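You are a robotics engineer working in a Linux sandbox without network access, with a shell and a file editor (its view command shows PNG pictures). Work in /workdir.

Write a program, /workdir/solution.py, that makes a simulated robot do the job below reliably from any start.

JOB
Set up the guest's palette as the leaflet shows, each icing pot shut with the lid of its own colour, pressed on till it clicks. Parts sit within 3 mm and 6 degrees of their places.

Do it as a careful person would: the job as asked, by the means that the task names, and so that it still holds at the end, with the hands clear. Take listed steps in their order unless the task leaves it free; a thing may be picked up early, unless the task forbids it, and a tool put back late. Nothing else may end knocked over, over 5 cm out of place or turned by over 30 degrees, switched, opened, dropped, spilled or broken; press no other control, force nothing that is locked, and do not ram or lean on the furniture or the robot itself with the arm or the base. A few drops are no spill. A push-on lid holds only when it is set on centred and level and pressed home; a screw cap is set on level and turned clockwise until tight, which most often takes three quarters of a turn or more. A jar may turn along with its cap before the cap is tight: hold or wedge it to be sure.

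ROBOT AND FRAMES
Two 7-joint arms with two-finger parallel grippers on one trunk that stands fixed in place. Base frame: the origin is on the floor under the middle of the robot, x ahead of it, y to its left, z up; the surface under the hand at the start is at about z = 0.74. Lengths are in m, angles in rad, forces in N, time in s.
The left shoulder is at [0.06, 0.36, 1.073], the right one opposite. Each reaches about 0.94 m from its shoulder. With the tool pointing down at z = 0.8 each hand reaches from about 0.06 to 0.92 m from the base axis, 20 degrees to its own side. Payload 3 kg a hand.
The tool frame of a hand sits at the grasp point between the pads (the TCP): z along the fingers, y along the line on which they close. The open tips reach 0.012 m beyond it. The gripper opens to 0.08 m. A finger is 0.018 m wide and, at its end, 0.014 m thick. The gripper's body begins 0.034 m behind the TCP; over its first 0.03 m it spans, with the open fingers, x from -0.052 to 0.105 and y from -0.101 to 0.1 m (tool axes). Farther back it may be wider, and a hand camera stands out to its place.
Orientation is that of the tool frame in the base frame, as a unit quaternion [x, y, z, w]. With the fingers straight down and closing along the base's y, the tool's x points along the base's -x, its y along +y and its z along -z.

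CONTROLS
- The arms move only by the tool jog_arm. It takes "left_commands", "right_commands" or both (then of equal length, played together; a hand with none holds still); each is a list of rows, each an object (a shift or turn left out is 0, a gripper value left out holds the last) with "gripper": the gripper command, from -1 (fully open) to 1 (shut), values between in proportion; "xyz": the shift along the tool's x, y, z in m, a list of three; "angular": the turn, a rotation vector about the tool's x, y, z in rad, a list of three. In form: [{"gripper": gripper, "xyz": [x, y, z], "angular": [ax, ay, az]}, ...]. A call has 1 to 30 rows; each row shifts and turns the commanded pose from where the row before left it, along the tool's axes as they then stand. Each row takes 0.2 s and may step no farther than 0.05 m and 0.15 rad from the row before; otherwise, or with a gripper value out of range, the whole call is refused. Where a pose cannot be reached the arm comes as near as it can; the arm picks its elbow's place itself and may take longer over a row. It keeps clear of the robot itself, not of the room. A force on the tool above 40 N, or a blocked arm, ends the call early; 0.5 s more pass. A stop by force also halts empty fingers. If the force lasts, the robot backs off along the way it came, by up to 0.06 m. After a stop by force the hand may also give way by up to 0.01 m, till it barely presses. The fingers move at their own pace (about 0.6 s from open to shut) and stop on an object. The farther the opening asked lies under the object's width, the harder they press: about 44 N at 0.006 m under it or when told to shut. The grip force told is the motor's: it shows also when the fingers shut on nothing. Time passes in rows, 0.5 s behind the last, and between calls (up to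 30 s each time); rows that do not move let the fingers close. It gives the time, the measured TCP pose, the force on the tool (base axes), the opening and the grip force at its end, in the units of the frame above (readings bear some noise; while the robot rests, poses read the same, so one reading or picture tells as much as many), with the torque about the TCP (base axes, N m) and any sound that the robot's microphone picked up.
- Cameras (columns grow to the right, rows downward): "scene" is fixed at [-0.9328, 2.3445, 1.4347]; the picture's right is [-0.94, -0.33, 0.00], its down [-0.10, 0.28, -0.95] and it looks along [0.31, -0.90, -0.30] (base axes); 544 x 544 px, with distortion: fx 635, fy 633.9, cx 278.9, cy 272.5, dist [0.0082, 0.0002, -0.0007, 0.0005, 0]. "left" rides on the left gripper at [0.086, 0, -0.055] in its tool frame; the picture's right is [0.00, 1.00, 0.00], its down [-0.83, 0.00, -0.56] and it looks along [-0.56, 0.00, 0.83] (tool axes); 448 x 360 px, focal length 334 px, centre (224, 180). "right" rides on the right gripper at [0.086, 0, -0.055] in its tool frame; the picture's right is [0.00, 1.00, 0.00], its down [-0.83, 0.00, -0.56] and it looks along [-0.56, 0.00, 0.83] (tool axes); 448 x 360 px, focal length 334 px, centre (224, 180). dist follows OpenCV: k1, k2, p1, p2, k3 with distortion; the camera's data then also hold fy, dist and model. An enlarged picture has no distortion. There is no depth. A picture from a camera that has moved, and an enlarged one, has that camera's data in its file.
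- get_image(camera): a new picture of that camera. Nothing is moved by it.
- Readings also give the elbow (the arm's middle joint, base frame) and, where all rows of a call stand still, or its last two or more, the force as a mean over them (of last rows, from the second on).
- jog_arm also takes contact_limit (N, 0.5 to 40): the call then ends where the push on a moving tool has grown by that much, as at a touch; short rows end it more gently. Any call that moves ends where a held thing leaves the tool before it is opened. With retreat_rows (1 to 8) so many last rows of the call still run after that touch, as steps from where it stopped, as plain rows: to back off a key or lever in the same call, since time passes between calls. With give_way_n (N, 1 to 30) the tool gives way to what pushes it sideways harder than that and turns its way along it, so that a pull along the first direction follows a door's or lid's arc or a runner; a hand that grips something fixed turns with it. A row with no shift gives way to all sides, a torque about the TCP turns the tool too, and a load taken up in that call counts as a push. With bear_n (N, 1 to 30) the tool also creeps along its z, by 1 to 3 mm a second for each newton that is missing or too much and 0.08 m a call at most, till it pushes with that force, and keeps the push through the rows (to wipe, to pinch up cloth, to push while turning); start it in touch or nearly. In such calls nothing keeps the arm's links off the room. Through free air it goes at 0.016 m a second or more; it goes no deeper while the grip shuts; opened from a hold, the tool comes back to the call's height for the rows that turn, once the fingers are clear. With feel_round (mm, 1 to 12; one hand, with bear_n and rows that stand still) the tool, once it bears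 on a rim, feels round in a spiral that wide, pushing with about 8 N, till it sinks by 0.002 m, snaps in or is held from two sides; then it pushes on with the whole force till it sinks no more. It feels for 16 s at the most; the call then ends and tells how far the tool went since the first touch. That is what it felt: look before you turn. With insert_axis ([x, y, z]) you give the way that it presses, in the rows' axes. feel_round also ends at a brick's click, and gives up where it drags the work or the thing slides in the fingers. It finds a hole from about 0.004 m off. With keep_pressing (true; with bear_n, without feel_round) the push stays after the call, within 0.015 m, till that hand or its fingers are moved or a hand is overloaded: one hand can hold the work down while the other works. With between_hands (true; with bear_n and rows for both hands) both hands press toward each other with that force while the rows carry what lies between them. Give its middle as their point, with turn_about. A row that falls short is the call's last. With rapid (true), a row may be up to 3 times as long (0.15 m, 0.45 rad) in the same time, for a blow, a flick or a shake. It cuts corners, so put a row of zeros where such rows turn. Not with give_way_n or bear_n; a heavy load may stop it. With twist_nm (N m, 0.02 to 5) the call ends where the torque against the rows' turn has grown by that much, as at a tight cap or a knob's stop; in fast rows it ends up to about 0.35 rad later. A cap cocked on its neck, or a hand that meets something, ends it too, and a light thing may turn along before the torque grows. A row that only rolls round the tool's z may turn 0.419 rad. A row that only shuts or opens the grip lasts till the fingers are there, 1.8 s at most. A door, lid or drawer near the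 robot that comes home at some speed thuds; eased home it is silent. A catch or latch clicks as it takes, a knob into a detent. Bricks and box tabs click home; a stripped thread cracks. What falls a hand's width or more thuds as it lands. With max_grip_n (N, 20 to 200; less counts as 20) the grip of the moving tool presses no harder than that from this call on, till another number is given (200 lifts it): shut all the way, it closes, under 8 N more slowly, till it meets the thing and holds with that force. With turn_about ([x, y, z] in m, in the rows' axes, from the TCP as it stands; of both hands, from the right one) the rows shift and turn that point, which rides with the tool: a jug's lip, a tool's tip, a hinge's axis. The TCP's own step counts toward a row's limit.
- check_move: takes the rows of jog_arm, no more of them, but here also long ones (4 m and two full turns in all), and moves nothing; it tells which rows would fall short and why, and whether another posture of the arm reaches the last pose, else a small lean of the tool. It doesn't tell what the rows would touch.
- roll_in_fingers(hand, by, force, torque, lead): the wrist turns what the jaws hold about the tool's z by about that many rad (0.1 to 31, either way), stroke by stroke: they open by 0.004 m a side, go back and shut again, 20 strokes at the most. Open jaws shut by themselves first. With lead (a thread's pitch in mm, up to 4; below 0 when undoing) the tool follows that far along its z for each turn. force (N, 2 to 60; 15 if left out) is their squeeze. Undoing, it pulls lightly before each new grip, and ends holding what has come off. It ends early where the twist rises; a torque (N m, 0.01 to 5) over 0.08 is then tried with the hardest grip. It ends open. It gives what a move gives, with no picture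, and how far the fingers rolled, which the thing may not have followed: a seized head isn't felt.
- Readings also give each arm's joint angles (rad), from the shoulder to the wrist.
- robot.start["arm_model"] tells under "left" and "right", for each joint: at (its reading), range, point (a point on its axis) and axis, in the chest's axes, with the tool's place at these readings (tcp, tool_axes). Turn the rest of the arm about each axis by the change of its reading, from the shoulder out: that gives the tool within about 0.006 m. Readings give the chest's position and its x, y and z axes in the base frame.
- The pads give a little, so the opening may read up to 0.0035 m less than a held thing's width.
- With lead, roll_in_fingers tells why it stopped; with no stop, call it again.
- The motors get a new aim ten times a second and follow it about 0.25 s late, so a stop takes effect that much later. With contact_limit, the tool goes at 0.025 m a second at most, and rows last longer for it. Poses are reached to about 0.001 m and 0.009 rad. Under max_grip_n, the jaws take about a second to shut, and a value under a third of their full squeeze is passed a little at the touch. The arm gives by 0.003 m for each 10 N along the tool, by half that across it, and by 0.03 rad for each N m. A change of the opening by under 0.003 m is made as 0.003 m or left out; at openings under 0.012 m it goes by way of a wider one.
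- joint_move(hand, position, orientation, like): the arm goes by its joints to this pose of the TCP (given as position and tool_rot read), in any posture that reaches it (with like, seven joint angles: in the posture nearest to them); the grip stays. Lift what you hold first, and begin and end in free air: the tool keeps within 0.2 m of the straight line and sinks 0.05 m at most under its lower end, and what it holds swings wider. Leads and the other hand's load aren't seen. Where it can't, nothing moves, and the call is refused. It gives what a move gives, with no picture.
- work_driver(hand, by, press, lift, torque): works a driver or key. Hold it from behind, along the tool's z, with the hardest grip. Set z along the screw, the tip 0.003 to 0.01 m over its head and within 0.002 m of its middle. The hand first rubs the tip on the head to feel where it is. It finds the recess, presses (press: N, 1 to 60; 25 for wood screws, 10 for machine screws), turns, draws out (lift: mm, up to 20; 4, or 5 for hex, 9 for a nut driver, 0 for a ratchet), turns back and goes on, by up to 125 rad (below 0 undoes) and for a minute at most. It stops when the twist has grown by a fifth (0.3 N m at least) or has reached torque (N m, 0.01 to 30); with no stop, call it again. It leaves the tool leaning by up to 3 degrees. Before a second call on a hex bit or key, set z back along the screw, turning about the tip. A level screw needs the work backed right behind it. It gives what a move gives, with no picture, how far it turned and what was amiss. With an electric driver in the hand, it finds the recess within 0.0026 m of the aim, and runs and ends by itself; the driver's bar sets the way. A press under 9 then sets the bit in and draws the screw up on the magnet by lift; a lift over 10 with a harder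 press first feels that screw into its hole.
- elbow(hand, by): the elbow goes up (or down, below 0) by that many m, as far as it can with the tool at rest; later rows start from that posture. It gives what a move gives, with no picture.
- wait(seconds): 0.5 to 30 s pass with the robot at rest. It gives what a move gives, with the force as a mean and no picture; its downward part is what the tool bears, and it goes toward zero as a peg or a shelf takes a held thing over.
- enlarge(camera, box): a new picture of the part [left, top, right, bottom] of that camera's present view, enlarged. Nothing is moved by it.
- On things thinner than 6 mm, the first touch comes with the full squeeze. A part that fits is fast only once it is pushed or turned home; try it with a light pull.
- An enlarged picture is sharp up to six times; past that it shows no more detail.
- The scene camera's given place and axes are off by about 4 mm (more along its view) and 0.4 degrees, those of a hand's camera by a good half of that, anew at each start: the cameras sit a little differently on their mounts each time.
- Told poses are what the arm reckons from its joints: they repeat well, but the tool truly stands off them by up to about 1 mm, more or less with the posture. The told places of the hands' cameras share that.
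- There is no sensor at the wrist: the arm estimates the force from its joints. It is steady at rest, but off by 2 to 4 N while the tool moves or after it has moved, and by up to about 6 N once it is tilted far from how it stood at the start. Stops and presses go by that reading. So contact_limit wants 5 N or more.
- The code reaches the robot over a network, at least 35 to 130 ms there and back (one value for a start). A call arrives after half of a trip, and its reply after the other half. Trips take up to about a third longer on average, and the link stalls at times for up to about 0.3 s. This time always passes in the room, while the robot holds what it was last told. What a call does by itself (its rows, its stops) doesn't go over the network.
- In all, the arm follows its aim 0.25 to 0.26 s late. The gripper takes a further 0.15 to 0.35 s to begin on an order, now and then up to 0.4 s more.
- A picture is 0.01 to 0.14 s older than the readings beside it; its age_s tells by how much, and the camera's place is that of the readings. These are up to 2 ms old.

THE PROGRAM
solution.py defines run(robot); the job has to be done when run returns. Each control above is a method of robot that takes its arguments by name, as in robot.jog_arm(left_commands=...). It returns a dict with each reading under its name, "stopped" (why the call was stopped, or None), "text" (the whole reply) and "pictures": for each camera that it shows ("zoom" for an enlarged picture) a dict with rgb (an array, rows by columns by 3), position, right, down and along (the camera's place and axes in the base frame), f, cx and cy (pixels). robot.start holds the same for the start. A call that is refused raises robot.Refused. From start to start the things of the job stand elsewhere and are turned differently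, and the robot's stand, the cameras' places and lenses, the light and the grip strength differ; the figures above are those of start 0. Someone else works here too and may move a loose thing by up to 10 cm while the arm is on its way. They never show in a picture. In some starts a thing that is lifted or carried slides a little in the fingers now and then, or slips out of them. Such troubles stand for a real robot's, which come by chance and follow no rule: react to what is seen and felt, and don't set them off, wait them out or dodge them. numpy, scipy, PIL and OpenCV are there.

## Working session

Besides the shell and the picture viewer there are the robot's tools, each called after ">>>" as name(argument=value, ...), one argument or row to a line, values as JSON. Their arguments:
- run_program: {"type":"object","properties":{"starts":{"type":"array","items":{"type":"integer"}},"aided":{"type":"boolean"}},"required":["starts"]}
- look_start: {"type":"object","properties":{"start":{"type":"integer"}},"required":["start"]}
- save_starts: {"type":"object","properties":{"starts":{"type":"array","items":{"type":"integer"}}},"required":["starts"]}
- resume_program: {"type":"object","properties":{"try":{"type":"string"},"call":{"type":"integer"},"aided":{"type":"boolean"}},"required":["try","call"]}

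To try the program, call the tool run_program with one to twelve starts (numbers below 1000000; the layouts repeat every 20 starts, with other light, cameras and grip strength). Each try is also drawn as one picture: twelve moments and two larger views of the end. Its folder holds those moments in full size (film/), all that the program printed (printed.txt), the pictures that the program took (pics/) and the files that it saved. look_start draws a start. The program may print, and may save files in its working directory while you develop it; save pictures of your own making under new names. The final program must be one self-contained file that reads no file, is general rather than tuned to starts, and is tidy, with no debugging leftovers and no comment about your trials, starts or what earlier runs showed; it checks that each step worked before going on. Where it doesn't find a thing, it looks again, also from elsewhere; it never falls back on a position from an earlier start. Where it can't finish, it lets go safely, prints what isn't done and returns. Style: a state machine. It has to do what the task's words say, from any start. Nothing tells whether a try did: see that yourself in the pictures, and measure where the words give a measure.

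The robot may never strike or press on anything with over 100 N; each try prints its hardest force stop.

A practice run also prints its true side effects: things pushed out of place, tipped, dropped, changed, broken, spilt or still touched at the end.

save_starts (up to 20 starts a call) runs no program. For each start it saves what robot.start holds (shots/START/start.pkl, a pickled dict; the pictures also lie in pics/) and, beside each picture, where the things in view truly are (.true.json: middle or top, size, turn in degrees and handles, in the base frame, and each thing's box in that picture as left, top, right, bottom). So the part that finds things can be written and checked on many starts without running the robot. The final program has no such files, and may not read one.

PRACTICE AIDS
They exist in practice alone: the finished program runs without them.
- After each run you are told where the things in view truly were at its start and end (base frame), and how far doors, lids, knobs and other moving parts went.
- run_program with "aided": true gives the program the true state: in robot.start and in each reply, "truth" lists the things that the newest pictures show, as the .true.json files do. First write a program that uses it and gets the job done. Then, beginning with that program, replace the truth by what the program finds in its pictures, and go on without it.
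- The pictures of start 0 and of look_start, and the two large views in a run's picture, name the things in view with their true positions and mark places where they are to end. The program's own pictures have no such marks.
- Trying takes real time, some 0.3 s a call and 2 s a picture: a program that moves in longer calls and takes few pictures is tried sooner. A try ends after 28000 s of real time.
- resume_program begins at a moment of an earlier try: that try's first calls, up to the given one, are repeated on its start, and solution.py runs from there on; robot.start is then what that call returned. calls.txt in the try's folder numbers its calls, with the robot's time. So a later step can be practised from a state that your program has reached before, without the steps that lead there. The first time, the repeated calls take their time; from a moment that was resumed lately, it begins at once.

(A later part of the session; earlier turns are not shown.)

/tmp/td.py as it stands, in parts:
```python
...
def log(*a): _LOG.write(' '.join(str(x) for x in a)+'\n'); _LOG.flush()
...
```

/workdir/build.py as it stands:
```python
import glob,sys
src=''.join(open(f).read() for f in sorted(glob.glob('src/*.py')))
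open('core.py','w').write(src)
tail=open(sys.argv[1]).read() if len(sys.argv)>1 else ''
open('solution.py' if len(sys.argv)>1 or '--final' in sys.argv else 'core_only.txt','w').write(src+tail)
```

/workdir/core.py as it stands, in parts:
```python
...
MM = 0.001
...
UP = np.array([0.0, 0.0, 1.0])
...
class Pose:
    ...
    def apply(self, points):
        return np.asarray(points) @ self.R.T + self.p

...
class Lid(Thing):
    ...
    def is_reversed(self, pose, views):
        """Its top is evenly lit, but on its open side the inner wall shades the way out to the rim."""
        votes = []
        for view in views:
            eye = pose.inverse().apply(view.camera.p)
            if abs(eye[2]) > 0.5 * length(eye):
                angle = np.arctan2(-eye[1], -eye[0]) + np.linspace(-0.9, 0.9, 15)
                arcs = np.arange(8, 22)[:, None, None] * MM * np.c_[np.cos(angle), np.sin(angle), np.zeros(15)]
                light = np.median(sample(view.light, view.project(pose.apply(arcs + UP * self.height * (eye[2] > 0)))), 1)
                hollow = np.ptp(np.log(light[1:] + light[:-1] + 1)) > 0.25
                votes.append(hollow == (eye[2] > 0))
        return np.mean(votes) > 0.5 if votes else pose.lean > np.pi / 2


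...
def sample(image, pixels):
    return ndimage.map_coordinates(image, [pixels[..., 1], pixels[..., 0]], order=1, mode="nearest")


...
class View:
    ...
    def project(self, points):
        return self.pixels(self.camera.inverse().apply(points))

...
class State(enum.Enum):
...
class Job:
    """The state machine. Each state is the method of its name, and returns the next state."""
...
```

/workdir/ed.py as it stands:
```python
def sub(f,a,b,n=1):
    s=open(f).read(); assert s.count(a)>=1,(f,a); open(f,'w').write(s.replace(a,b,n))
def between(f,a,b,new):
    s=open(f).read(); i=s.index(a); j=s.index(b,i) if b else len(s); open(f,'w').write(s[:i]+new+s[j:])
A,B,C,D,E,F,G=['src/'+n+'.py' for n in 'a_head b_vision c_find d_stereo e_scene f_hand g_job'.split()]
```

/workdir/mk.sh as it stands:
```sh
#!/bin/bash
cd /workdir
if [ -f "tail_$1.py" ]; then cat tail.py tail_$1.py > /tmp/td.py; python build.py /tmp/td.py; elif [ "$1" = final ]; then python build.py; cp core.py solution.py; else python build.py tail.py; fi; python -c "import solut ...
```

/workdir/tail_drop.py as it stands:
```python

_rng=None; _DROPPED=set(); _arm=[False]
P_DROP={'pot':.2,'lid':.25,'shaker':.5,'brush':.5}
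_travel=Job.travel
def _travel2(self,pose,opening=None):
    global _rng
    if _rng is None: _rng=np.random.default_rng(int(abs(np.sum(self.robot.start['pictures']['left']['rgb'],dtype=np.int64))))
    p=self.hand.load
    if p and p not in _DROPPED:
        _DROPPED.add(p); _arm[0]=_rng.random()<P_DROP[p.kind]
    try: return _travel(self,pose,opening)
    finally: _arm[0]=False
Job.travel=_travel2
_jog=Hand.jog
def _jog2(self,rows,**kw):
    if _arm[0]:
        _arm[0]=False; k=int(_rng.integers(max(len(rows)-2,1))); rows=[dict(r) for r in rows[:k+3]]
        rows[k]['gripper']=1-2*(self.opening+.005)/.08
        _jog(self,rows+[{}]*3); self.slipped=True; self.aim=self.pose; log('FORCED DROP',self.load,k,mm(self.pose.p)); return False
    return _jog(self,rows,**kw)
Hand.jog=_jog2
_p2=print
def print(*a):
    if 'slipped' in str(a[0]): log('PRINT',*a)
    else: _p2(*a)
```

```bash
cd /workdir && python sm.py 027 | cut -c1-300; awk '/carry teal lid/,/teal lid is in place/' runs/027_start63/log.txt | cut -c1-190 | grep -v '^\[.*\(next_part\)' | head -60; grep -h "STOP\|REFUSED\|SHORT\|HEARD" runs/027*/log.txt | cut -c1-130
```

```text
== 027_start60
#182 teal lid SLIP; z11 e100.2 t180.0/0; P(l c21 rel170 aside180) P(r c0 rel0 seat)  => OK 137s
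#329 orange lid SLIP; z11 e0.5 t180.0/180; P(l c22 rel170 aside180) P(r c0 rel0 seat)  => OK 138s
#419 Not done: green pot, pink pot, yellow pot, purple pot, purple lid, green lid, pink lid, yellow lid, white shaker, black shaker, red brush, blue brush.;  => END
== 027_start63
#186 teal lid SLIP; z11 e211.2 t180.0/0; P(l c21 rel170 aside180) P(r c0 rel0 seat)  => OK 137s
#329 orange lid SLIP; z11 e142.3 t180.0/0; P(l c21 rel170 aside180) P(r c0 rel0 seat)  => OK 134s
#415 Not done: green pot, pink pot, yellow pot, purple pot, purple lid, green lid, pink lid, yellow lid, white shaker, black shaker, red brush, blue brush.;  => END
[218 316s 384r] carry teal lid left
[218 316s 384r] turn_over teal lid left
  load#221 kept by [0.0, 0.0, 0.0] 0.0deg kin err [1.0, -0.9, -0.4] tilt 97.0/97 err [1.0, -0.9, -0.4] tilt 97.0/97
  hold#234 by [-1.1, -0.1, 0.0] w 0.0454 f 37.6 err [-4.5, 181.1, 326.3] tilt 0.1/0
[234 349s 438r] carry teal lid right
[235 352s 444r] aim teal lid right
  load#237 kept by [0.0, 0.0, 0.0] 0.0deg kin err [-1.6, -0.7, 1.6] tilt 0.2/1 err [-1.6, -0.7, 1.6] tilt 0.2/1
  pal#237 True seatmove [-0.8, -0.9] sup 0.70/33 err [0.4, -1.5, 0.0] tilt 0.0/0 miss [-144.7, 124.3, 10.8]
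[238 356s 452r] insert teal lid right
  STOP 239 jog_arm {'contact_limit': 7} stopped in row 9 (right hand): the force on the tool changed by as much as was asked; the commanded pose now lies on the row's line, as far along as t
  left 1.6 F [-0.6, 0.5, 1.0] w 0.0454
[239 358s 456r] release teal lid right
[241 361s 459r] plan teal lid right
  plan right cost 0.04 tilt 0 yaw 53 41 lean 0 0 at [425.9, 31.3, 740.0] aside False grip [0.0, 0.0, 14.3] open 0.013
[242 361s 461r] approach teal lid right
  seen err [-0.4, -0.9, 0.5] tilt 0.0/0
[245 366s 466r] grasp teal lid right
  hold#252 by [1.5, -0.5, 0.0] w 0.0454 f 38.1 err [1.1, -0.1, -0.5] tilt 0.3/0
[253 375s 478r] carry teal lid right
[254 377s 482r] aim teal lid right
  load#256 kept by [0.0, 0.0, 0.0] 0.0deg kin err [29.0, 82.7, 78.5] tilt 0.3/0 err [29.0, 82.7, 78.5] tilt 0.3/0
  pal#256 True seatmove [-0.9, 0.6] sup 0.81/134 err [-0.2, -1.0, 0.0] tilt 0.0/0 miss [-0.1, -0.8, 48.7]
[258 382s 492r] press teal lid right
  HEARD 268 snap
  left -0.1 F [-3.5, -0.4, 19.9] w 0.0454
  prof RELEASE 11.3:-0 9.8:-2 7.8:1 6.9:2 4.8:-1 3.5:-0 1.5:1 1.2:5 1.1:11 1.1:14 -0.1:20
[268 390s 507r] release teal lid right
[270 393s 512r] verify teal lid right
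  pal#272 True seatmove [-0.2, -0.1] sup 0.79/288 err [-0.3, -1.2, 0.0] tilt 0.0/0 
PRINT The teal lid is in place.
  STOP 181 jog_arm {'contact_limit': 6} stopped in row 7 (left hand): the force on the tool changed by as much as was asked; the c
  STOP 239 jog_arm {'contact_limit': 7} stopped in row 9 (right hand): the force on the tool changed by as much as was asked; the 
  HEARD 268 snap
  STOP 328 jog_arm {'contact_limit': 6} stopped in row 7 (left hand): the force on the tool changed by as much as was asked; the c
  STOP 386 jog_arm {'contact_limit': 7} stopped in row 8 (right hand): the force on the tool changed by as much as was asked; the 
  HEARD 415 snap
  STOP 185 jog_arm {'contact_limit': 6} stopped in row 7 (left hand): the force on the tool changed by as much as was asked; the c
  STOP 239 jog_arm {'contact_limit': 7} stopped in row 9 (right hand): the force on the tool changed by as much as was asked; the 
  HEARD 268 snap
  STOP 328 jog_arm {'contact_limit': 6} stopped in row 7 (left hand): the force on the tool changed by as much as was asked; the c
  STOP 382 jog_arm {'contact_limit': 7} stopped in row 8 (right hand): the force on the tool changed by as much as was asked; the 
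  HEARD 411 snap
```

```bash
cd /workdir && python - <<'EOF'
from ed import *
sub(B,"""                arcs = np.arange(8, 22)[:, None, None] * MM * np.c_[np.cos(angle), np.sin(angle), np.zeros(15)]
                light = np.median(sample(view.light, view.project(pose.apply(arcs + UP * self.height * (eye[2] > 0)))), 1)
""","""                arcs = np.arange(8, 22)[:, None, None] * MM * np.c_[np.cos(angle), np.sin(angle), np.zeros(15)]
                face = UP * self.height * (eye[2] > 0)
                light = np.median(sample(view.light, view.project(pose.apply(face + arcs))), 1)
""")
EOF
cat tail_drop.py > tail_lids.py; cat >> tail_lids.py <<'EOF'
P_DROP={'pot':0,'lid':1,'shaker':0,'brush':0}; _SKIP=set()
def _next(self):
    for p in self.scene.parts.values():
        if not p.seated and self.visits[State.SEARCH,p]>=4 and p not in _SKIP: _SKIP.add(p); log('PRINT SKIPPED',p,'is in place')
    self.part=next((p for p in self.scene.parts.values() if not p.seated and p.kind in('pot','lid') and p not in _SKIP),None)
    if not self.part: return State.WITHDRAW
    return State.PLAN if self.part.pose else State.SEARCH
Job.next_part=_next
def print(*a): log('PRINT',*a)
EOF
./mk.sh lids; awk 'length>120{print FNR}' core.py
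```

```text
(no output)
```

>>> run_program(
  starts=[61,62,64,65,66,67,68,69],
  aided=true,
)

```text
start 61: the program ran to its end; ended at 1587 s after 1015 calls; force stops 0; side effects: none; picture: runs/028_start61/film.png
truly, at the start (base frame, m): welled palette middle [0.52, 0.055, 0.757], turned -90.0 degrees; icing pot middle [0.413, 0.268, 0.757], turned 172.0 degrees; icing pot middle [0.729, 0.317, 0.757], turned -165.0 degrees; icing pot middle [0.61, 0.279, 0.757], turned 105.0 degrees; icing pot middle [0.336, 0.334, 0.757], turned 22.0 degrees; icing pot middle [0.525, 0.263, 0.757], turned 96.0 degrees; icing pot middle [0.351, 0.247, 0.757], turned 171.0 degrees; sprinkle shaker middle [0.629, 0.347, 0.77], turned -71.0 degrees; sprinkle shaker middle [0.475, 0.346, 0.77], turned -72.0 degrees; round brush middle [0.593, -0.144, 0.813], turned -95.0 degrees; flat brush middle [0.589, -0.196, 0.806], turned -95.0 degrees; pot lid middle [0.349, -0.203, 0.745], turned 110.0 degrees; pot lid middle [0.354, 0.014, 0.745], turned 49.0 degrees; pot lid middle [0.425, -0.145, 0.745], turned 80.0 degrees; pot lid middle [0.504, -0.255, 0.745], turned 64.0 degrees; pot lid middle [0.426, -0.292, 0.745], turned 62.0 degrees
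truly, at the end (base frame, m): welled palette middle [0.522, 0.053, 0.757], turned -90.0 degrees; icing pot middle [0.603, 0.026, 0.76], turned -171.0 degrees; icing pot middle [0.58, -0.033, 0.76], turned -162.0 degrees; icing pot middle [0.53, -0.068, 0.76], turned 105.0 degrees; icing pot middle [0.474, -0.045, 0.76], turned -9.0 degrees; sprinkle shaker middle [0.629, 0.347, 0.77], turned -71.0 degrees; sprinkle shaker middle [0.475, 0.346, 0.77], turned -72.0 degrees; round brush middle [0.593, -0.144, 0.813], turned -95.0 degrees; flat brush middle [0.589, -0.196, 0.806], turned -95.0 degrees; pot lid middle [0.603, 0.026, 0.775], turned -133.0 degrees; pot lid middle [0.58, -0.033, 0.775], turned -60.0 degrees; pot lid middle [0.53, -0.068, 0.775], turned 1.0 degrees; pot lid middle [0.474, -0.045, 0.775], turned 44.0 degrees; pot lid middle [0.444, 0.01, 0.775], turned 66.0 degrees; pot lid middle [0.44, 0.074, 0.775], turned -31.0 degrees; roof biscuit middle [0.375, -0.411, 0.744], turned -88.0 degrees

start 62: the program ran to its end; ended at 1175 s after 793 calls; force stops 0; side effects: none; picture: runs/028_start62/film.png
truly, at the start (base frame, m): welled palette middle [0.47, 0.005, 0.757], turned -90.0 degrees; icing pot middle [0.416, 0.273, 0.757], turned -106.0 degrees; icing pot middle [0.45, 0.203, 0.757], turned 136.0 degrees; icing pot middle [0.561, 0.219, 0.757], turned -62.0 degrees; icing pot middle [0.33, 0.276, 0.757], turned -100.0 degrees; icing pot middle [0.278, 0.14, 0.757], turned 1.0 degrees; icing pot middle [0.544, 0.292, 0.757], turned 137.0 degrees; sprinkle shaker middle [0.639, 0.103, 0.77], turned 26.0 degrees; sprinkle shaker middle [0.291, 0.208, 0.77], turned -63.0 degrees; round brush middle [0.628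, -0.136, 0.813], turned -87.0 degrees; flat brush middle [0.631, -0.188, 0.806], turned -87.0 degrees; pot lid middle [0.404, -0.326, 0.745], turned -53.0 degrees; pot lid middle [0.524, -0.241, 0.745], turned -131.0 degrees; pot lid middle [0.412, -0.234, 0.745], turned 107.0 degrees; pot lid middle [0.318, -0.231, 0.745], turned 52.0 degrees; pot lid middle [0.311, -0.144, 0.745], turned 84.0 degrees
truly, at the end (base frame, m): welled palette middle [0.473, 0.004, 0.757], turned -90.0 degrees; icing pot middle [0.553, -0.022, 0.76], turned -106.0 degrees; icing pot middle [0.531, -0.082, 0.76], turned 139.0 degrees; icing pot middle [0.481, -0.116, 0.76], turned -63.0 degrees; sprinkle shaker middle [0.639, 0.103, 0.77], turned 26.0 degrees; sprinkle shaker middle [0.291, 0.208, 0.77], turned -63.0 degrees; round brush middle [0.628, -0.136, 0.813], turned -87.0 degrees; flat brush middle [0.631, -0.188, 0.806], turned -87.0 degrees; pot lid middle [0.531, -0.082, 0.775], turned -166.0 degrees; pot lid middle [0.481, -0.116, 0.775], turned -147.0 degrees; pot lid middle [0.424, -0.094, 0.775], turned 65.0 degrees; pot lid middle [0.395, -0.039, 0.775], turned 124.0 degrees; pot lid middle [0.391, 0.024, 0.775], turned 82.0 degrees; roof biscuit middle [0.325, -0.461, 0.744], turned -88.0 degrees; roof biscuit middle [0.412, -0.459, 0.744], turned -92.0 degrees; wall biscuit middle [0.487, -0.46, 0.778], turned -90.0 degrees

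start 64: the program ran to its end; ended at 638 s after 476 calls; force stops 0; side effects: none; picture: runs/028_start64/film.png
truly, at the start (base frame, m): welled palette middle [0.468, -0.008, 0.757], turned -90.0 degrees; icing pot middle [0.309, 0.113, 0.757], turned 98.0 degrees; icing pot middle [0.301, -0.004, 0.757], turned -50.0 degrees; icing pot middle [0.415, 0.244, 0.757], turned -142.0 degrees; icing pot middle [0.324, 0.261, 0.757], turned -174.0 degrees; icing pot middle [0.61, 0.262, 0.757], turned -22.0 degrees; icing pot middle [0.301, 0.186, 0.757], turned 115.0 degrees; sprinkle shaker middle [0.486, 0.27, 0.77], turned 116.0 degrees; sprinkle shaker middle [0.62, 0.06, 0.77], turned -103.0 degrees; round brush middle [0.576, -0.214, 0.813], turned -90.0 degrees; flat brush middle [0.576, -0.266, 0.806], turned -90.0 degrees; pot lid middle [0.657, -0.347, 0.745], turned -167.0 degrees; pot lid middle [0.671, -0.271, 0.745], turned -112.0 degrees; pot lid middle [0.303, -0.315, 0.745], turned -67.0 degrees; pot lid middle [0.381, -0.32, 0.745], turned -103.0 degrees; pot lid middle [0.427, -0.219, 0.745], turned -164.0 degrees
truly, at the end (base frame, m):

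start 65: the program ran to its end; ended at 1208 s after 814 calls; force stops 0; side effects: none; picture: runs/028_start65/film.png
truly, at the start (base frame, m): welled palette middle [0.57, 0.105, 0.757], turned -90.0 degrees; icing pot middle [0.406, 0.276, 0.757], turned 143.0 degrees; icing pot middle [0.624, 0.305, 0.757], turned -169.0 degrees; icing pot middle [0.744, 0.172, 0.757], turned -68.0 degrees; icing pot middle [0.433, 0.371, 0.757], turned -40.0 degrees; icing pot middle [0.738, 0.264, 0.757], turned -69.0 degrees; icing pot middle [0.414, 0.154, 0.757], turned -126.0 degrees; sprinkle shaker middle [0.584, 0.367, 0.77], turned -53.0 degrees; sprinkle shaker middle [0.654, 0.391, 0.77], turned -123.0 degrees; round brush middle [0.654, -0.105, 0.813], turned -125.0 degrees; flat brush middle [0.624, -0.148, 0.806], turned -125.0 degrees; pot lid middle [0.499, -0.182, 0.745], turned 42.0 degrees; pot lid middle [0.719, -0.229, 0.745], turned 8.0 degrees; pot lid middle [0.402, -0.227, 0.745], turned -96.0 degrees; pot lid middle [0.801, -0.143, 0.745], turned -127.0 degrees; pot lid middle [0.423, -0.108, 0.745], turned 77.0 degrees
truly, at the end (base frame, m): welled palette middle [0.572, 0.105, 0.757], turned -90.0 degrees; icing pot middle [0.652, 0.078, 0.76], turned 145.0 degrees; icing pot middle [0.631, 0.02, 0.76], turned -123.0 degrees; icing pot middle [0.581, -0.015, 0.76], turned -100.0 degrees; icing pot middle [0.525, 0.007, 0.76], turned -48.0 degrees; sprinkle shaker middle [0.584, 0.367, 0.77], turned -53.0 degrees; sprinkle shaker middle [0.654, 0.391, 0.77], turned -123.0 degrees; pot lid middle [0.652, 0.078, 0.775], turned 20.0 degrees; pot lid middle [0.631, 0.02, 0.775], turned -35.0 degrees; pot lid middle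 [0.581, -0.015, 0.775], turned -107.0 degrees; pot lid middle [0.495, 0.061, 0.775], turned -62.0 degrees

start 66: the program ran to its end; ended at 1148 s after 773 calls; force stops 0; side effects: none; picture: runs/028_start66/film.png
truly, at the start (base frame, m): welled palette middle [0.62, -0.045, 0.757], turned -90.0 degrees; icing pot middle [0.504, 0.162, 0.757], turned 174.0 degrees; icing pot middle [0.439, -0.07, 0.757], turned 85.0 degrees; icing pot middle [0.641, 0.187, 0.757], turned -40.0 degrees; icing pot middle [0.46, 0.236, 0.757], turned -23.0 degrees; icing pot middle [0.845, 0.239, 0.757], turned -133.0 degrees; icing pot middle [0.437, 0.08, 0.757], turned 99.0 degrees; sprinkle shaker middle [0.807, 0.118, 0.77], turned -152.0 degrees; sprinkle shaker middle [0.776, 0.202, 0.77], turned -112.0 degrees; round brush middle [0.753, -0.262, 0.813], turned -97.0 degrees; flat brush middle [0.747, -0.314, 0.806], turned -97.0 degrees; pot lid middle [0.449, 0.009, 0.745], turned 0.0 degrees; pot lid middle [0.849, -0.302, 0.745], turned 146.0 degrees; pot lid middle [0.592, -0.384, 0.745], turned 37.0 degrees; pot lid middle [0.507, -0.251, 0.745], turned 134.0 degrees; pot lid middle [0.465, -0.383, 0.745], turned -159.0 degrees
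truly, at the end (base frame, m): welled palette middle [0.623, -0.044, 0.757], turned -89.0 degrees; icing pot middle [0.683, -0.129, 0.76], turned 86.0 degrees; icing pot middle [0.634, -0.165, 0.76], turned -39.0 degrees; icing pot middle [0.547, -0.088, 0.76], turned -163.0 degrees; icing pot middle [0.541, -0.025, 0.76], turned 99.0 degrees; sprinkle shaker middle [0.776, 0.202, 0.77], turned -112.0 degrees; flat brush middle [0.747, -0.314, 0.806], turned -97.0 degrees; pot lid middle [0.705, -0.069, 0.775], turned 32.0 degrees; pot lid middle [0.683, -0.129, 0.775], turned 138.0 degrees; pot lid middle [0.634, -0.165, 0.775], turned 67.0 degrees; pot lid middle [0.577, -0.142, 0.775], turned 59.0 degrees; pot lid middle [0.547, -0.088, 0.775], turned -114.0 degrees; pot lid middle [0.541, -0.025, 0.775], turned 153.0 degrees; roof biscuit middle [0.475, -0.511, 0.744], turned -88.0 degrees

start 67: the program ran to its end; ended at 1135 s after 798 calls; force stops 0; side effects: none; picture: runs/028_start67/film.png
truly, at the start (base frame, m): welled palette middle [0.62, -0.145, 0.757], turned -90.0 degrees; icing pot middle [0.638, 0.096, 0.757], turned -141.0 degrees; icing pot middle [0.474, 0.049, 0.757], turned 80.0 degrees; icing pot middle [0.553, 0.067, 0.757], turned -96.0 degrees; icing pot middle [0.431, 0.129, 0.757], turned -71.0 degrees; icing pot middle [0.538, 0.138, 0.757], turned -36.0 degrees; icing pot middle [0.782, 0.001, 0.757], turned 44.0 degrees; sprinkle shaker middle [0.622, 0.166, 0.77], turned 160.0 degrees; sprinkle shaker middle [0.825, 0.119, 0.77], turned 130.0 degrees; round brush middle [0.733, -0.348, 0.813], turned -98.0 degrees; flat brush middle [0.726, -0.4, 0.806], turned -98.0 degrees; pot lid middle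 [0.493, -0.444, 0.745], turned 77.0 degrees; pot lid middle [0.87, -0.451, 0.745], turned 75.0 degrees; pot lid middle [0.458, -0.234, 0.745], turned 150.0 degrees; pot lid middle [0.498, -0.354, 0.745], turned 49.0 degrees; pot lid middle [0.448, -0.071, 0.745], turned -133.0 degrees
truly, at the end (base frame, m): welled palette middle [0.623, -0.144, 0.757], turned -90.0 degrees; icing pot middle [0.704, -0.17, 0.76], turned -149.0 degrees; icing pot middle [0.681, -0.23, 0.76], turned 79.0 degrees; icing pot middle [0.632, -0.265, 0.76], turned -96.0 degrees; icing pot middle [0.575, -0.242, 0.76], turned -93.0 degrees; icing pot middle [0.546, -0.188, 0.76], turned -29.0 degrees; icing pot middle [0.54, -0.124, 0.76], turned 44.0 degrees; sprinkle shaker middle [0.622, 0.166, 0.77], turned 160.0 degrees; sprinkle shaker middle [0.825, 0.119, 0.77], turned 130.0 degrees; round brush middle [0.733, -0.348, 0.813], turned -98.0 degrees; flat brush middle [0.726, -0.4, 0.806], turned -98.0 degrees; pot lid middle [0.704, -0.17, 0.775], turned 82.0 degrees; pot lid middle [0.681, -0.23, 0.775], turned -160.0 degrees; pot lid middle [0.632, -0.265, 0.775], turned 50.0 degrees; pot lid middle [0.575, -0.242, 0.775], turned -39.0 degrees; pot lid middle [0.546, -0.188, 0.775], turned -37.0 degrees

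start 68: the program ran to its end; ended at 1035 s after 725 calls; force stops 0; side effects: none; picture: runs/028_start68/film.png
truly, at the start (base frame, m): welled palette middle [0.61, -0.087, 0.757], turned -96.0 degrees; icing pot middle [0.501, 0.198, 0.757], turned 87.0 degrees; icing pot middle [0.416, 0.14, 0.757], turned 95.0 degrees; icing pot middle [0.797, 0.132, 0.757], turned 163.0 degrees; icing pot middle [0.422, -0.065, 0.757], turned 60.0 degrees; icing pot middle [0.427, 0.069, 0.757], turned -152.0 degrees; icing pot middle [0.377, -0.132, 0.757], turned 172.0 degrees; sprinkle shaker middle [0.568, 0.13, 0.77], turned -40.0 degrees; sprinkle shaker middle [0.696, 0.174, 0.77], turned -173.0 degrees; round brush middle [0.612, -0.306, 0.813], turned -93.0 degrees; flat brush middle [0.609, -0.358, 0.806], turned -93.0 degrees; pot lid middle [0.509, -0.405, 0.745], turned 79.0 degrees; pot lid middle [0.499, -0.297, 0.745], turned 160.0 degrees; pot lid middle [0.706, -0.311, 0.745], turned -132.0 degrees; pot lid middle [0.415, -0.221, 0.745], turned 41.0 degrees; pot lid middle [0.409, -0.413, 0.745], turned -98.0 degrees
truly, at the end (base frame, m): welled palette middle [0.613, -0.084, 0.757], turned -96.0 degrees; icing pot middle [0.533, -0.055, 0.76], turned 175.0 degrees; sprinkle shaker middle [0.568, 0.13, 0.77], turned -40.0 degrees; sprinkle shaker middle [0.696, 0.174, 0.77], turned -173.0 degrees; round brush middle [0.612, -0.306, 0.813], turned -93.0 degrees; flat brush middle [0.609, -0.358, 0.806], turned -93.0 degrees; pot lid middle [0.69, -0.118, 0.775], turned 94.0 degrees; pot lid middle [0.663, -0.175, 0.775], turned -141.0 degrees; pot lid middle [0.61, -0.204, 0.775], turned -138.0 degrees; pot lid middle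 [0.555, -0.176, 0.775], turned -18.0 degrees; pot lid middle [0.531, -0.119, 0.775], turned -56.0 degrees; pot lid middle [0.533, -0.055, 0.775], turned 32.0 degrees; roof biscuit middle [0.425, -0.561, 0.744], turned -88.0 degrees; roof biscuit middle [0.512, -0.559, 0.744], turned -92.0 degrees; wall biscuit middle [0.587, -0.56, 0.778], turned -90.0 degrees

start 69: the program ran to its end; ended at 921 s after 592 calls; force stops 0; side effects: none; picture: runs/028_start69/film.png
truly, at the start (base frame, m): welled palette middle [0.472, -0.163, 0.757], turned -90.0 degrees; icing pot middle [0.483, 0.047, 0.757], turned -118.0 degrees; icing pot middle [0.396, 0.079, 0.757], turned 63.0 degrees; icing pot middle [0.595, 0.057, 0.757], turned -155.0 degrees; icing pot middle [0.322, 0.083, 0.757], turned -105.0 degrees; icing pot middle [0.313, 0.018, 0.757], turned 170.0 degrees; icing pot middle [0.645, -0.205, 0.757], turned -172.0 degrees; sprinkle shaker middle [0.316, -0.097, 0.77], turned -175.0 degrees; sprinkle shaker middle [0.688, 0.163, 0.77], turned -153.0 degrees; round brush middle [0.575, -0.359, 0.813], turned -90.0 degrees; flat brush middle [0.575, -0.411, 0.806], turned -90.0 degrees; pot lid middle [0.385, -0.394, 0.745], turned 64.0 degrees; pot lid middle [0.309, -0.243, 0.745], turned 161.0 degrees; pot lid middle [0.492, -0.399, 0.745], turned -68.0 degrees; pot lid middle [0.506, -0.489, 0.745], turned -79.0 degrees; pot lid middle [0.757, -0.416, 0.745], turned 119.0 degrees
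truly, at the end (base frame, m): welled palette middle [0.473, -0.163, 0.757], turned -90.0 degrees; icing pot middle [0.554, -0.189, 0.76], turned -118.0 degrees; icing pot middle [0.531, -0.249, 0.76], turned 56.0 degrees; icing pot middle [0.482, -0.284, 0.76], turned -154.0 degrees; icing pot middle [0.391, -0.143, 0.76], turned -156.0 degrees; sprinkle shaker middle [0.316, -0.097, 0.77], turned -175.0 degrees; sprinkle shaker middle [0.688, 0.163, 0.77], turned -153.0 degrees; round brush middle [0.575, -0.359, 0.813], turned -90.0 degrees; flat brush middle [0.575, -0.411, 0.806], turned -90.0 degrees; pot lid middle [0.386, -0.394, 0.745], turned 64.0 degrees; pot lid middle [0.309, -0.243, 0.745], turned 161.0 degrees; pot lid middle [0.397, 0.042, 0.745], turned 3.0 degrees; pot lid middle [0.391, -0.143, 0.775], turned -90.0 degrees; roof biscuit middle [0.325, -0.611, 0.744], turned -88.0 degrees; roof biscuit middle [0.412, -0.609, 0.744], turned -92.0 degrees; wall biscuit middle [0.487, -0.61, 0.778], turned -90.0 degrees
```

```bash
cd /workdir; python sm.py 028 | cut -c1-330; for s in 64 69; do echo == $s; tail -12 runs/028_start$s/log.txt | cut -c1-200; done
```

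```text
== 028_start61
#167 pink pot SLIP; z4 e0.6 t0.0/0; P(l c3 rel0 seat)  => OK 72s
#227 yellow pot SLIP; z25 e1.2 t94.7/90; P(r c7 rel80 aside29) P(l c7 rel-50 aside24) P(l c3 rel0 seat)  => OK 150s
#380 teal lid SLIP; z0 e76.6 t0.0/0; P(r c7 rel-12 seat) z2 e87.4 t11.6/0; P(r c6 rel10 aside0) P(r c0 rel0 seat)  => OK 165s
#504 orange lid SLIP; z0 e0.7 t0.0/0; P(r c0 rel0 seat) fingers didn't get round the orange lid.; z0 e0.8 t0.0/0; P(l c3 rel0 seat)  => OK 147s
#611 purple lid SLIP; z11 e1.0 t180.0/180; P(r c21 rel170 aside180) P(l c0 rel0 seat)  => OK 146s
#714 green lid SLIP; z11 e0.5 t180.0/180; P(r c21 rel170 aside180) P(l c0 rel0 seat)  => OK 152s
#819 pink lid SLIP; z11 e0.5 t180.0/180; P(l c21 rel170 aside180) P(r c0 rel0 seat)  => OK 143s
#922 yellow lid SLIP; z13 e0.7 t172.2/175; P(r c22 rel170 aside180) P(l c0 rel0 seat)  => OK 146s
#1013 Not done: white shaker, black shaker, red brush, blue brush.;  => END
== 028_start62
#281 teal lid SLIP; z0 e69.6 t0.0/0; P(r c6 rel24 seat)  => OK 77s
#350 orange lid SLIP; z7 e1.4 t20.2/19; P(r c9 rel10 aside0) P(r c0 rel0 seat) m m m  => OK 148s
#473 purple lid SLIP; z0 e0.5 t0.0/0; P(l c0 rel0 seat)  => OK 77s
#544 green lid SLIP; z11 e0.5 t180.0/180; P(r c22 rel170 aside180) P(l c1 rel0 seat)  => OK 147s
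#649 pink lid SLIP; z0 e0.8 t0.0/0; P(r c2 rel0 seat)  => OK 82s
#718 yellow lid SLIP; z12 e1.5 t17.3/24; P(r c10 rel10 aside0) P(r c0 rel0 seat)  => OK 108s
#791 Not done: white shaker, black shaker, red brush, blue brush.;  => END
== 028_start64
#280 teal lid SLIP; z26 e204.1 t79.3/0; P(r c18 rel-40 aside14) SHORT m SHORT m SHORT P(r c0 rel0 seat) m m m m m P(r c0 rel0 seat) m m m m m Too many tries at CARRY for the teal lid.; Not done: teal lid, orange lid, purple lid, green lid, pink lid, yellow lid, white shaker, black shaker, red brush, blue brush.;  => END
== 028_start65
#167 pink pot SLIP; z4 e0.6 t0.0/0; P(l c3 rel0 seat)  => OK 70s
#315 teal lid SLIP; z14 e186.3 t162.2/0; P(l c22 rel160 aside180) P(r c0 rel0 seat)  => OK 145s
#420 orange lid SLIP; z11 e0.5 t180.0/180; P(r c21 rel170 aside180) P(l c0 rel0 seat)  => OK 144s
#529 purple lid SLIP; z0 e0.9 t0.0/0; P(r c4 rel0 seat)  => OK 83s
#598 green lid SLIP; z0 e0.5 t0.0/0; P(r c0 rel0 seat)  => OK 77s
#667 pink lid SLIP; z0 e0.5 t0.0/0; P(r c1 rel0 seat)  => OK 85s
#737 yellow lid SLIP; z40 e0.6 t5.5/0; P(l c5 rel0 aside0) P(l c0 rel0 seat)  => OK 112s
#812 Not done: white shaker, black shaker, red brush, blue brush.;  => END
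== 028_start66
#257 purple pot SLIP; z0 e0.4 t0.0/0; P(l c3 rel0 seat)  => OK 70s
#316 teal lid SLIP; z0 e74.6 t0.0/0; P(r c0 rel0 seat)  => OK 79s
#385 orange lid SLIP; z0 e0.6 t0.0/0; P(r c0 rel0 seat)  => OK 83s
#454 purple lid SLIP; z0 e0.7 t0.0/0; P(r c0 rel0 seat)  => OK 79s
#523 green lid SLIP; z0 e1.4 t0.0/0; P(r c0 rel0 seat)  => OK 75s
#592 pink lid SLIP; z11 e0.5 t180.0/180; P(r c24 rel170 aside180) P(r c1 rel0 seat)  => OK 152s
#697 yellow lid SLIP; z13 e1.2 t20.5/22; P(r c8 rel0 aside0) P(r c0 rel0 seat)  => OK 113s
#771 Not done: white shaker, black shaker, red brush, blue brush.;  => END
== 028_start67
#307 teal lid SLIP; z0 e155.2 t0.0/0; P(r c0 rel0 seat)  => OK 70s
#375 orange lid SLIP; z0 e1.5 t0.0/5; P(r c1 rel0 seat)  => OK 78s
#445 purple lid SLIP; z0 e1.1 t6.9/0; P(r c3 rel0 aside0) P(r c0 rel0 seat)  => OK 102s
#531 green lid SLIP; z11 e1.4 t180.0/180; P(r c21 rel170 aside180) P(r c1 rel0 seat)  => OK 151s
#636 pink lid SLIP; z2 e1.8 t5.8/5; P(r c3 rel0 aside0) P(r c0 rel0 seat)  => OK 98s
#722 yellow lid SLIP; z4 e1.2 t0.0/6; P(r c3 rel0 aside0) P(r c0 rel0 seat)  => OK 104s
#796 Not done: white shaker, black shaker, red brush, blue brush.;  => END
== 028_start68
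#279 teal lid SLIP; z0 e83.7 t0.0/0; P(r c4 rel0 seat)  => OK 75s
#348 orange lid SLIP; z0 e0.6 t0.0/0; P(r c0 rel0 seat)  => OK 81s
#417 purple lid SLIP; z0 e0.7 t0.0/0; P(r c0 rel0 seat)  => OK 77s
#487 green lid SLIP; z0 e0.9 t0.0/0; P(r c4 rel0 seat)  => OK 72s
#556 pink lid SLIP; z13 e0.7 t19.1/24; P(r c7 rel20 aside0) P(r c0 rel0 seat) SLID  => OK 111s
#646 yellow lid SLIP; z18 e1.1 t4.2/0; P(l c7 rel0 aside0) P(r c1 rel0 seat)  => OK 123s
#723 Not done: white shaker, black shaker, red brush, blue brush.;  => END
== 028_start69
#275 teal lid SLIP; z11 e0.8 t180.0/180; P(r c23 rel170 aside180) P(l c0 rel0 seat)  => OK 148s
#381 orange lid SLIP; z0 e1.0 t0.0/0; P(r c4 rel12 seat)  => OK 84s
#450 purple lid SLIP; z0 e1.1 t0.0/0; P(r c3 rel0 seat)  => OK 78s
#518 green lid SLIP; z11 e0.5 t180.0/180; P(r c23 rel160 aside180) REFUSED SHORT SHORT SHORT SHORT SHORT SHORT SHORT SHORT SHORT SHORT SHORT SHORT SHORT SHORT Too many tries at CARRY for the green lid.; Not done: green lid, pink lid, yellow lid, white shaker, black shaker, red brush, blue brush.;  => END
== 64
  load#463 kept by [0.0, 0.0, 0.0] 0.0deg kin err [-38.2, 233.8, 77.9] tilt 0.4/0 err [-38.2, 233.8, 77.9] tilt 0.4/0
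  pal#463 True seatmove [0.3, -0.2] sup 0.91/105 err [0.2, -0.0, 0.0] tilt 0.0/0 miss [-0.1, -0.2, 48.1]
[465 620s 1077r] press teal lid right
  left 7.9 F [-1.6, -1.4, 8.3] w 0.046
  prof MISSED 11.4:0 10.1:0 8.6:0 8.1:3 7.9:8
[469 623s 1083r] missed teal lid right
PRINT Too many tries at CARRY for the teal lid.
[470 624s 1088r] give_up teal lid right
  STOP 472 jog_arm {'contact_limit': 7} stopped in row 15 (right hand): the force on the tool changed by as much as was asked; the commanded pose now lies on the row's line, as far along as the tool g
[474 632s 1101r] withdraw teal lid right
PRINT Not done: teal lid, orange lid, purple lid, green lid, pink lid, yellow lid, white shaker, black shaker, red brush, blue brush.
end 476 638.5 1108.4979829788208
== 69
[581 888s 1464r] carry green lid left
  SHORT 582 left hand out of reach, approached as far as the arm can: row 2 (row 2: joint 5, 6 at its end (1 is at the shoulder); short by 0.004 m and 0.052 rad)
[582 889s 1466r] carry green lid left
  SHORT 583 left hand out of reach, approached as far as the arm can: row 2 (row 2: joint 5, 6 at its end (1 is at the shoulder); short by 0.004 m and 0.052 rad)
[583 891s 1469r] carry green lid left
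  SHORT 584 left hand out of reach, approached as far as the arm can: row 2 (row 2: joint 5, 6 at its end (1 is at the shoulder); short by 0.004 m and 0.052 rad)
PRINT Too many tries at CARRY for the green lid.
[584 892s 1472r] give_up green lid left
  STOP 588 jog_arm {'contact_limit': 7} stopped in row 24 (left hand): the force on the tool changed by as much as was asked; the commanded pose now lies on the row's line, as far along as the tool go
[590 915s 1504r] withdraw green lid left
PRINT Not done: green lid, pink lid, yellow lid, white shaker, black shaker, red brush, blue brush.
end 592 920.8 1509.1916813850403
```

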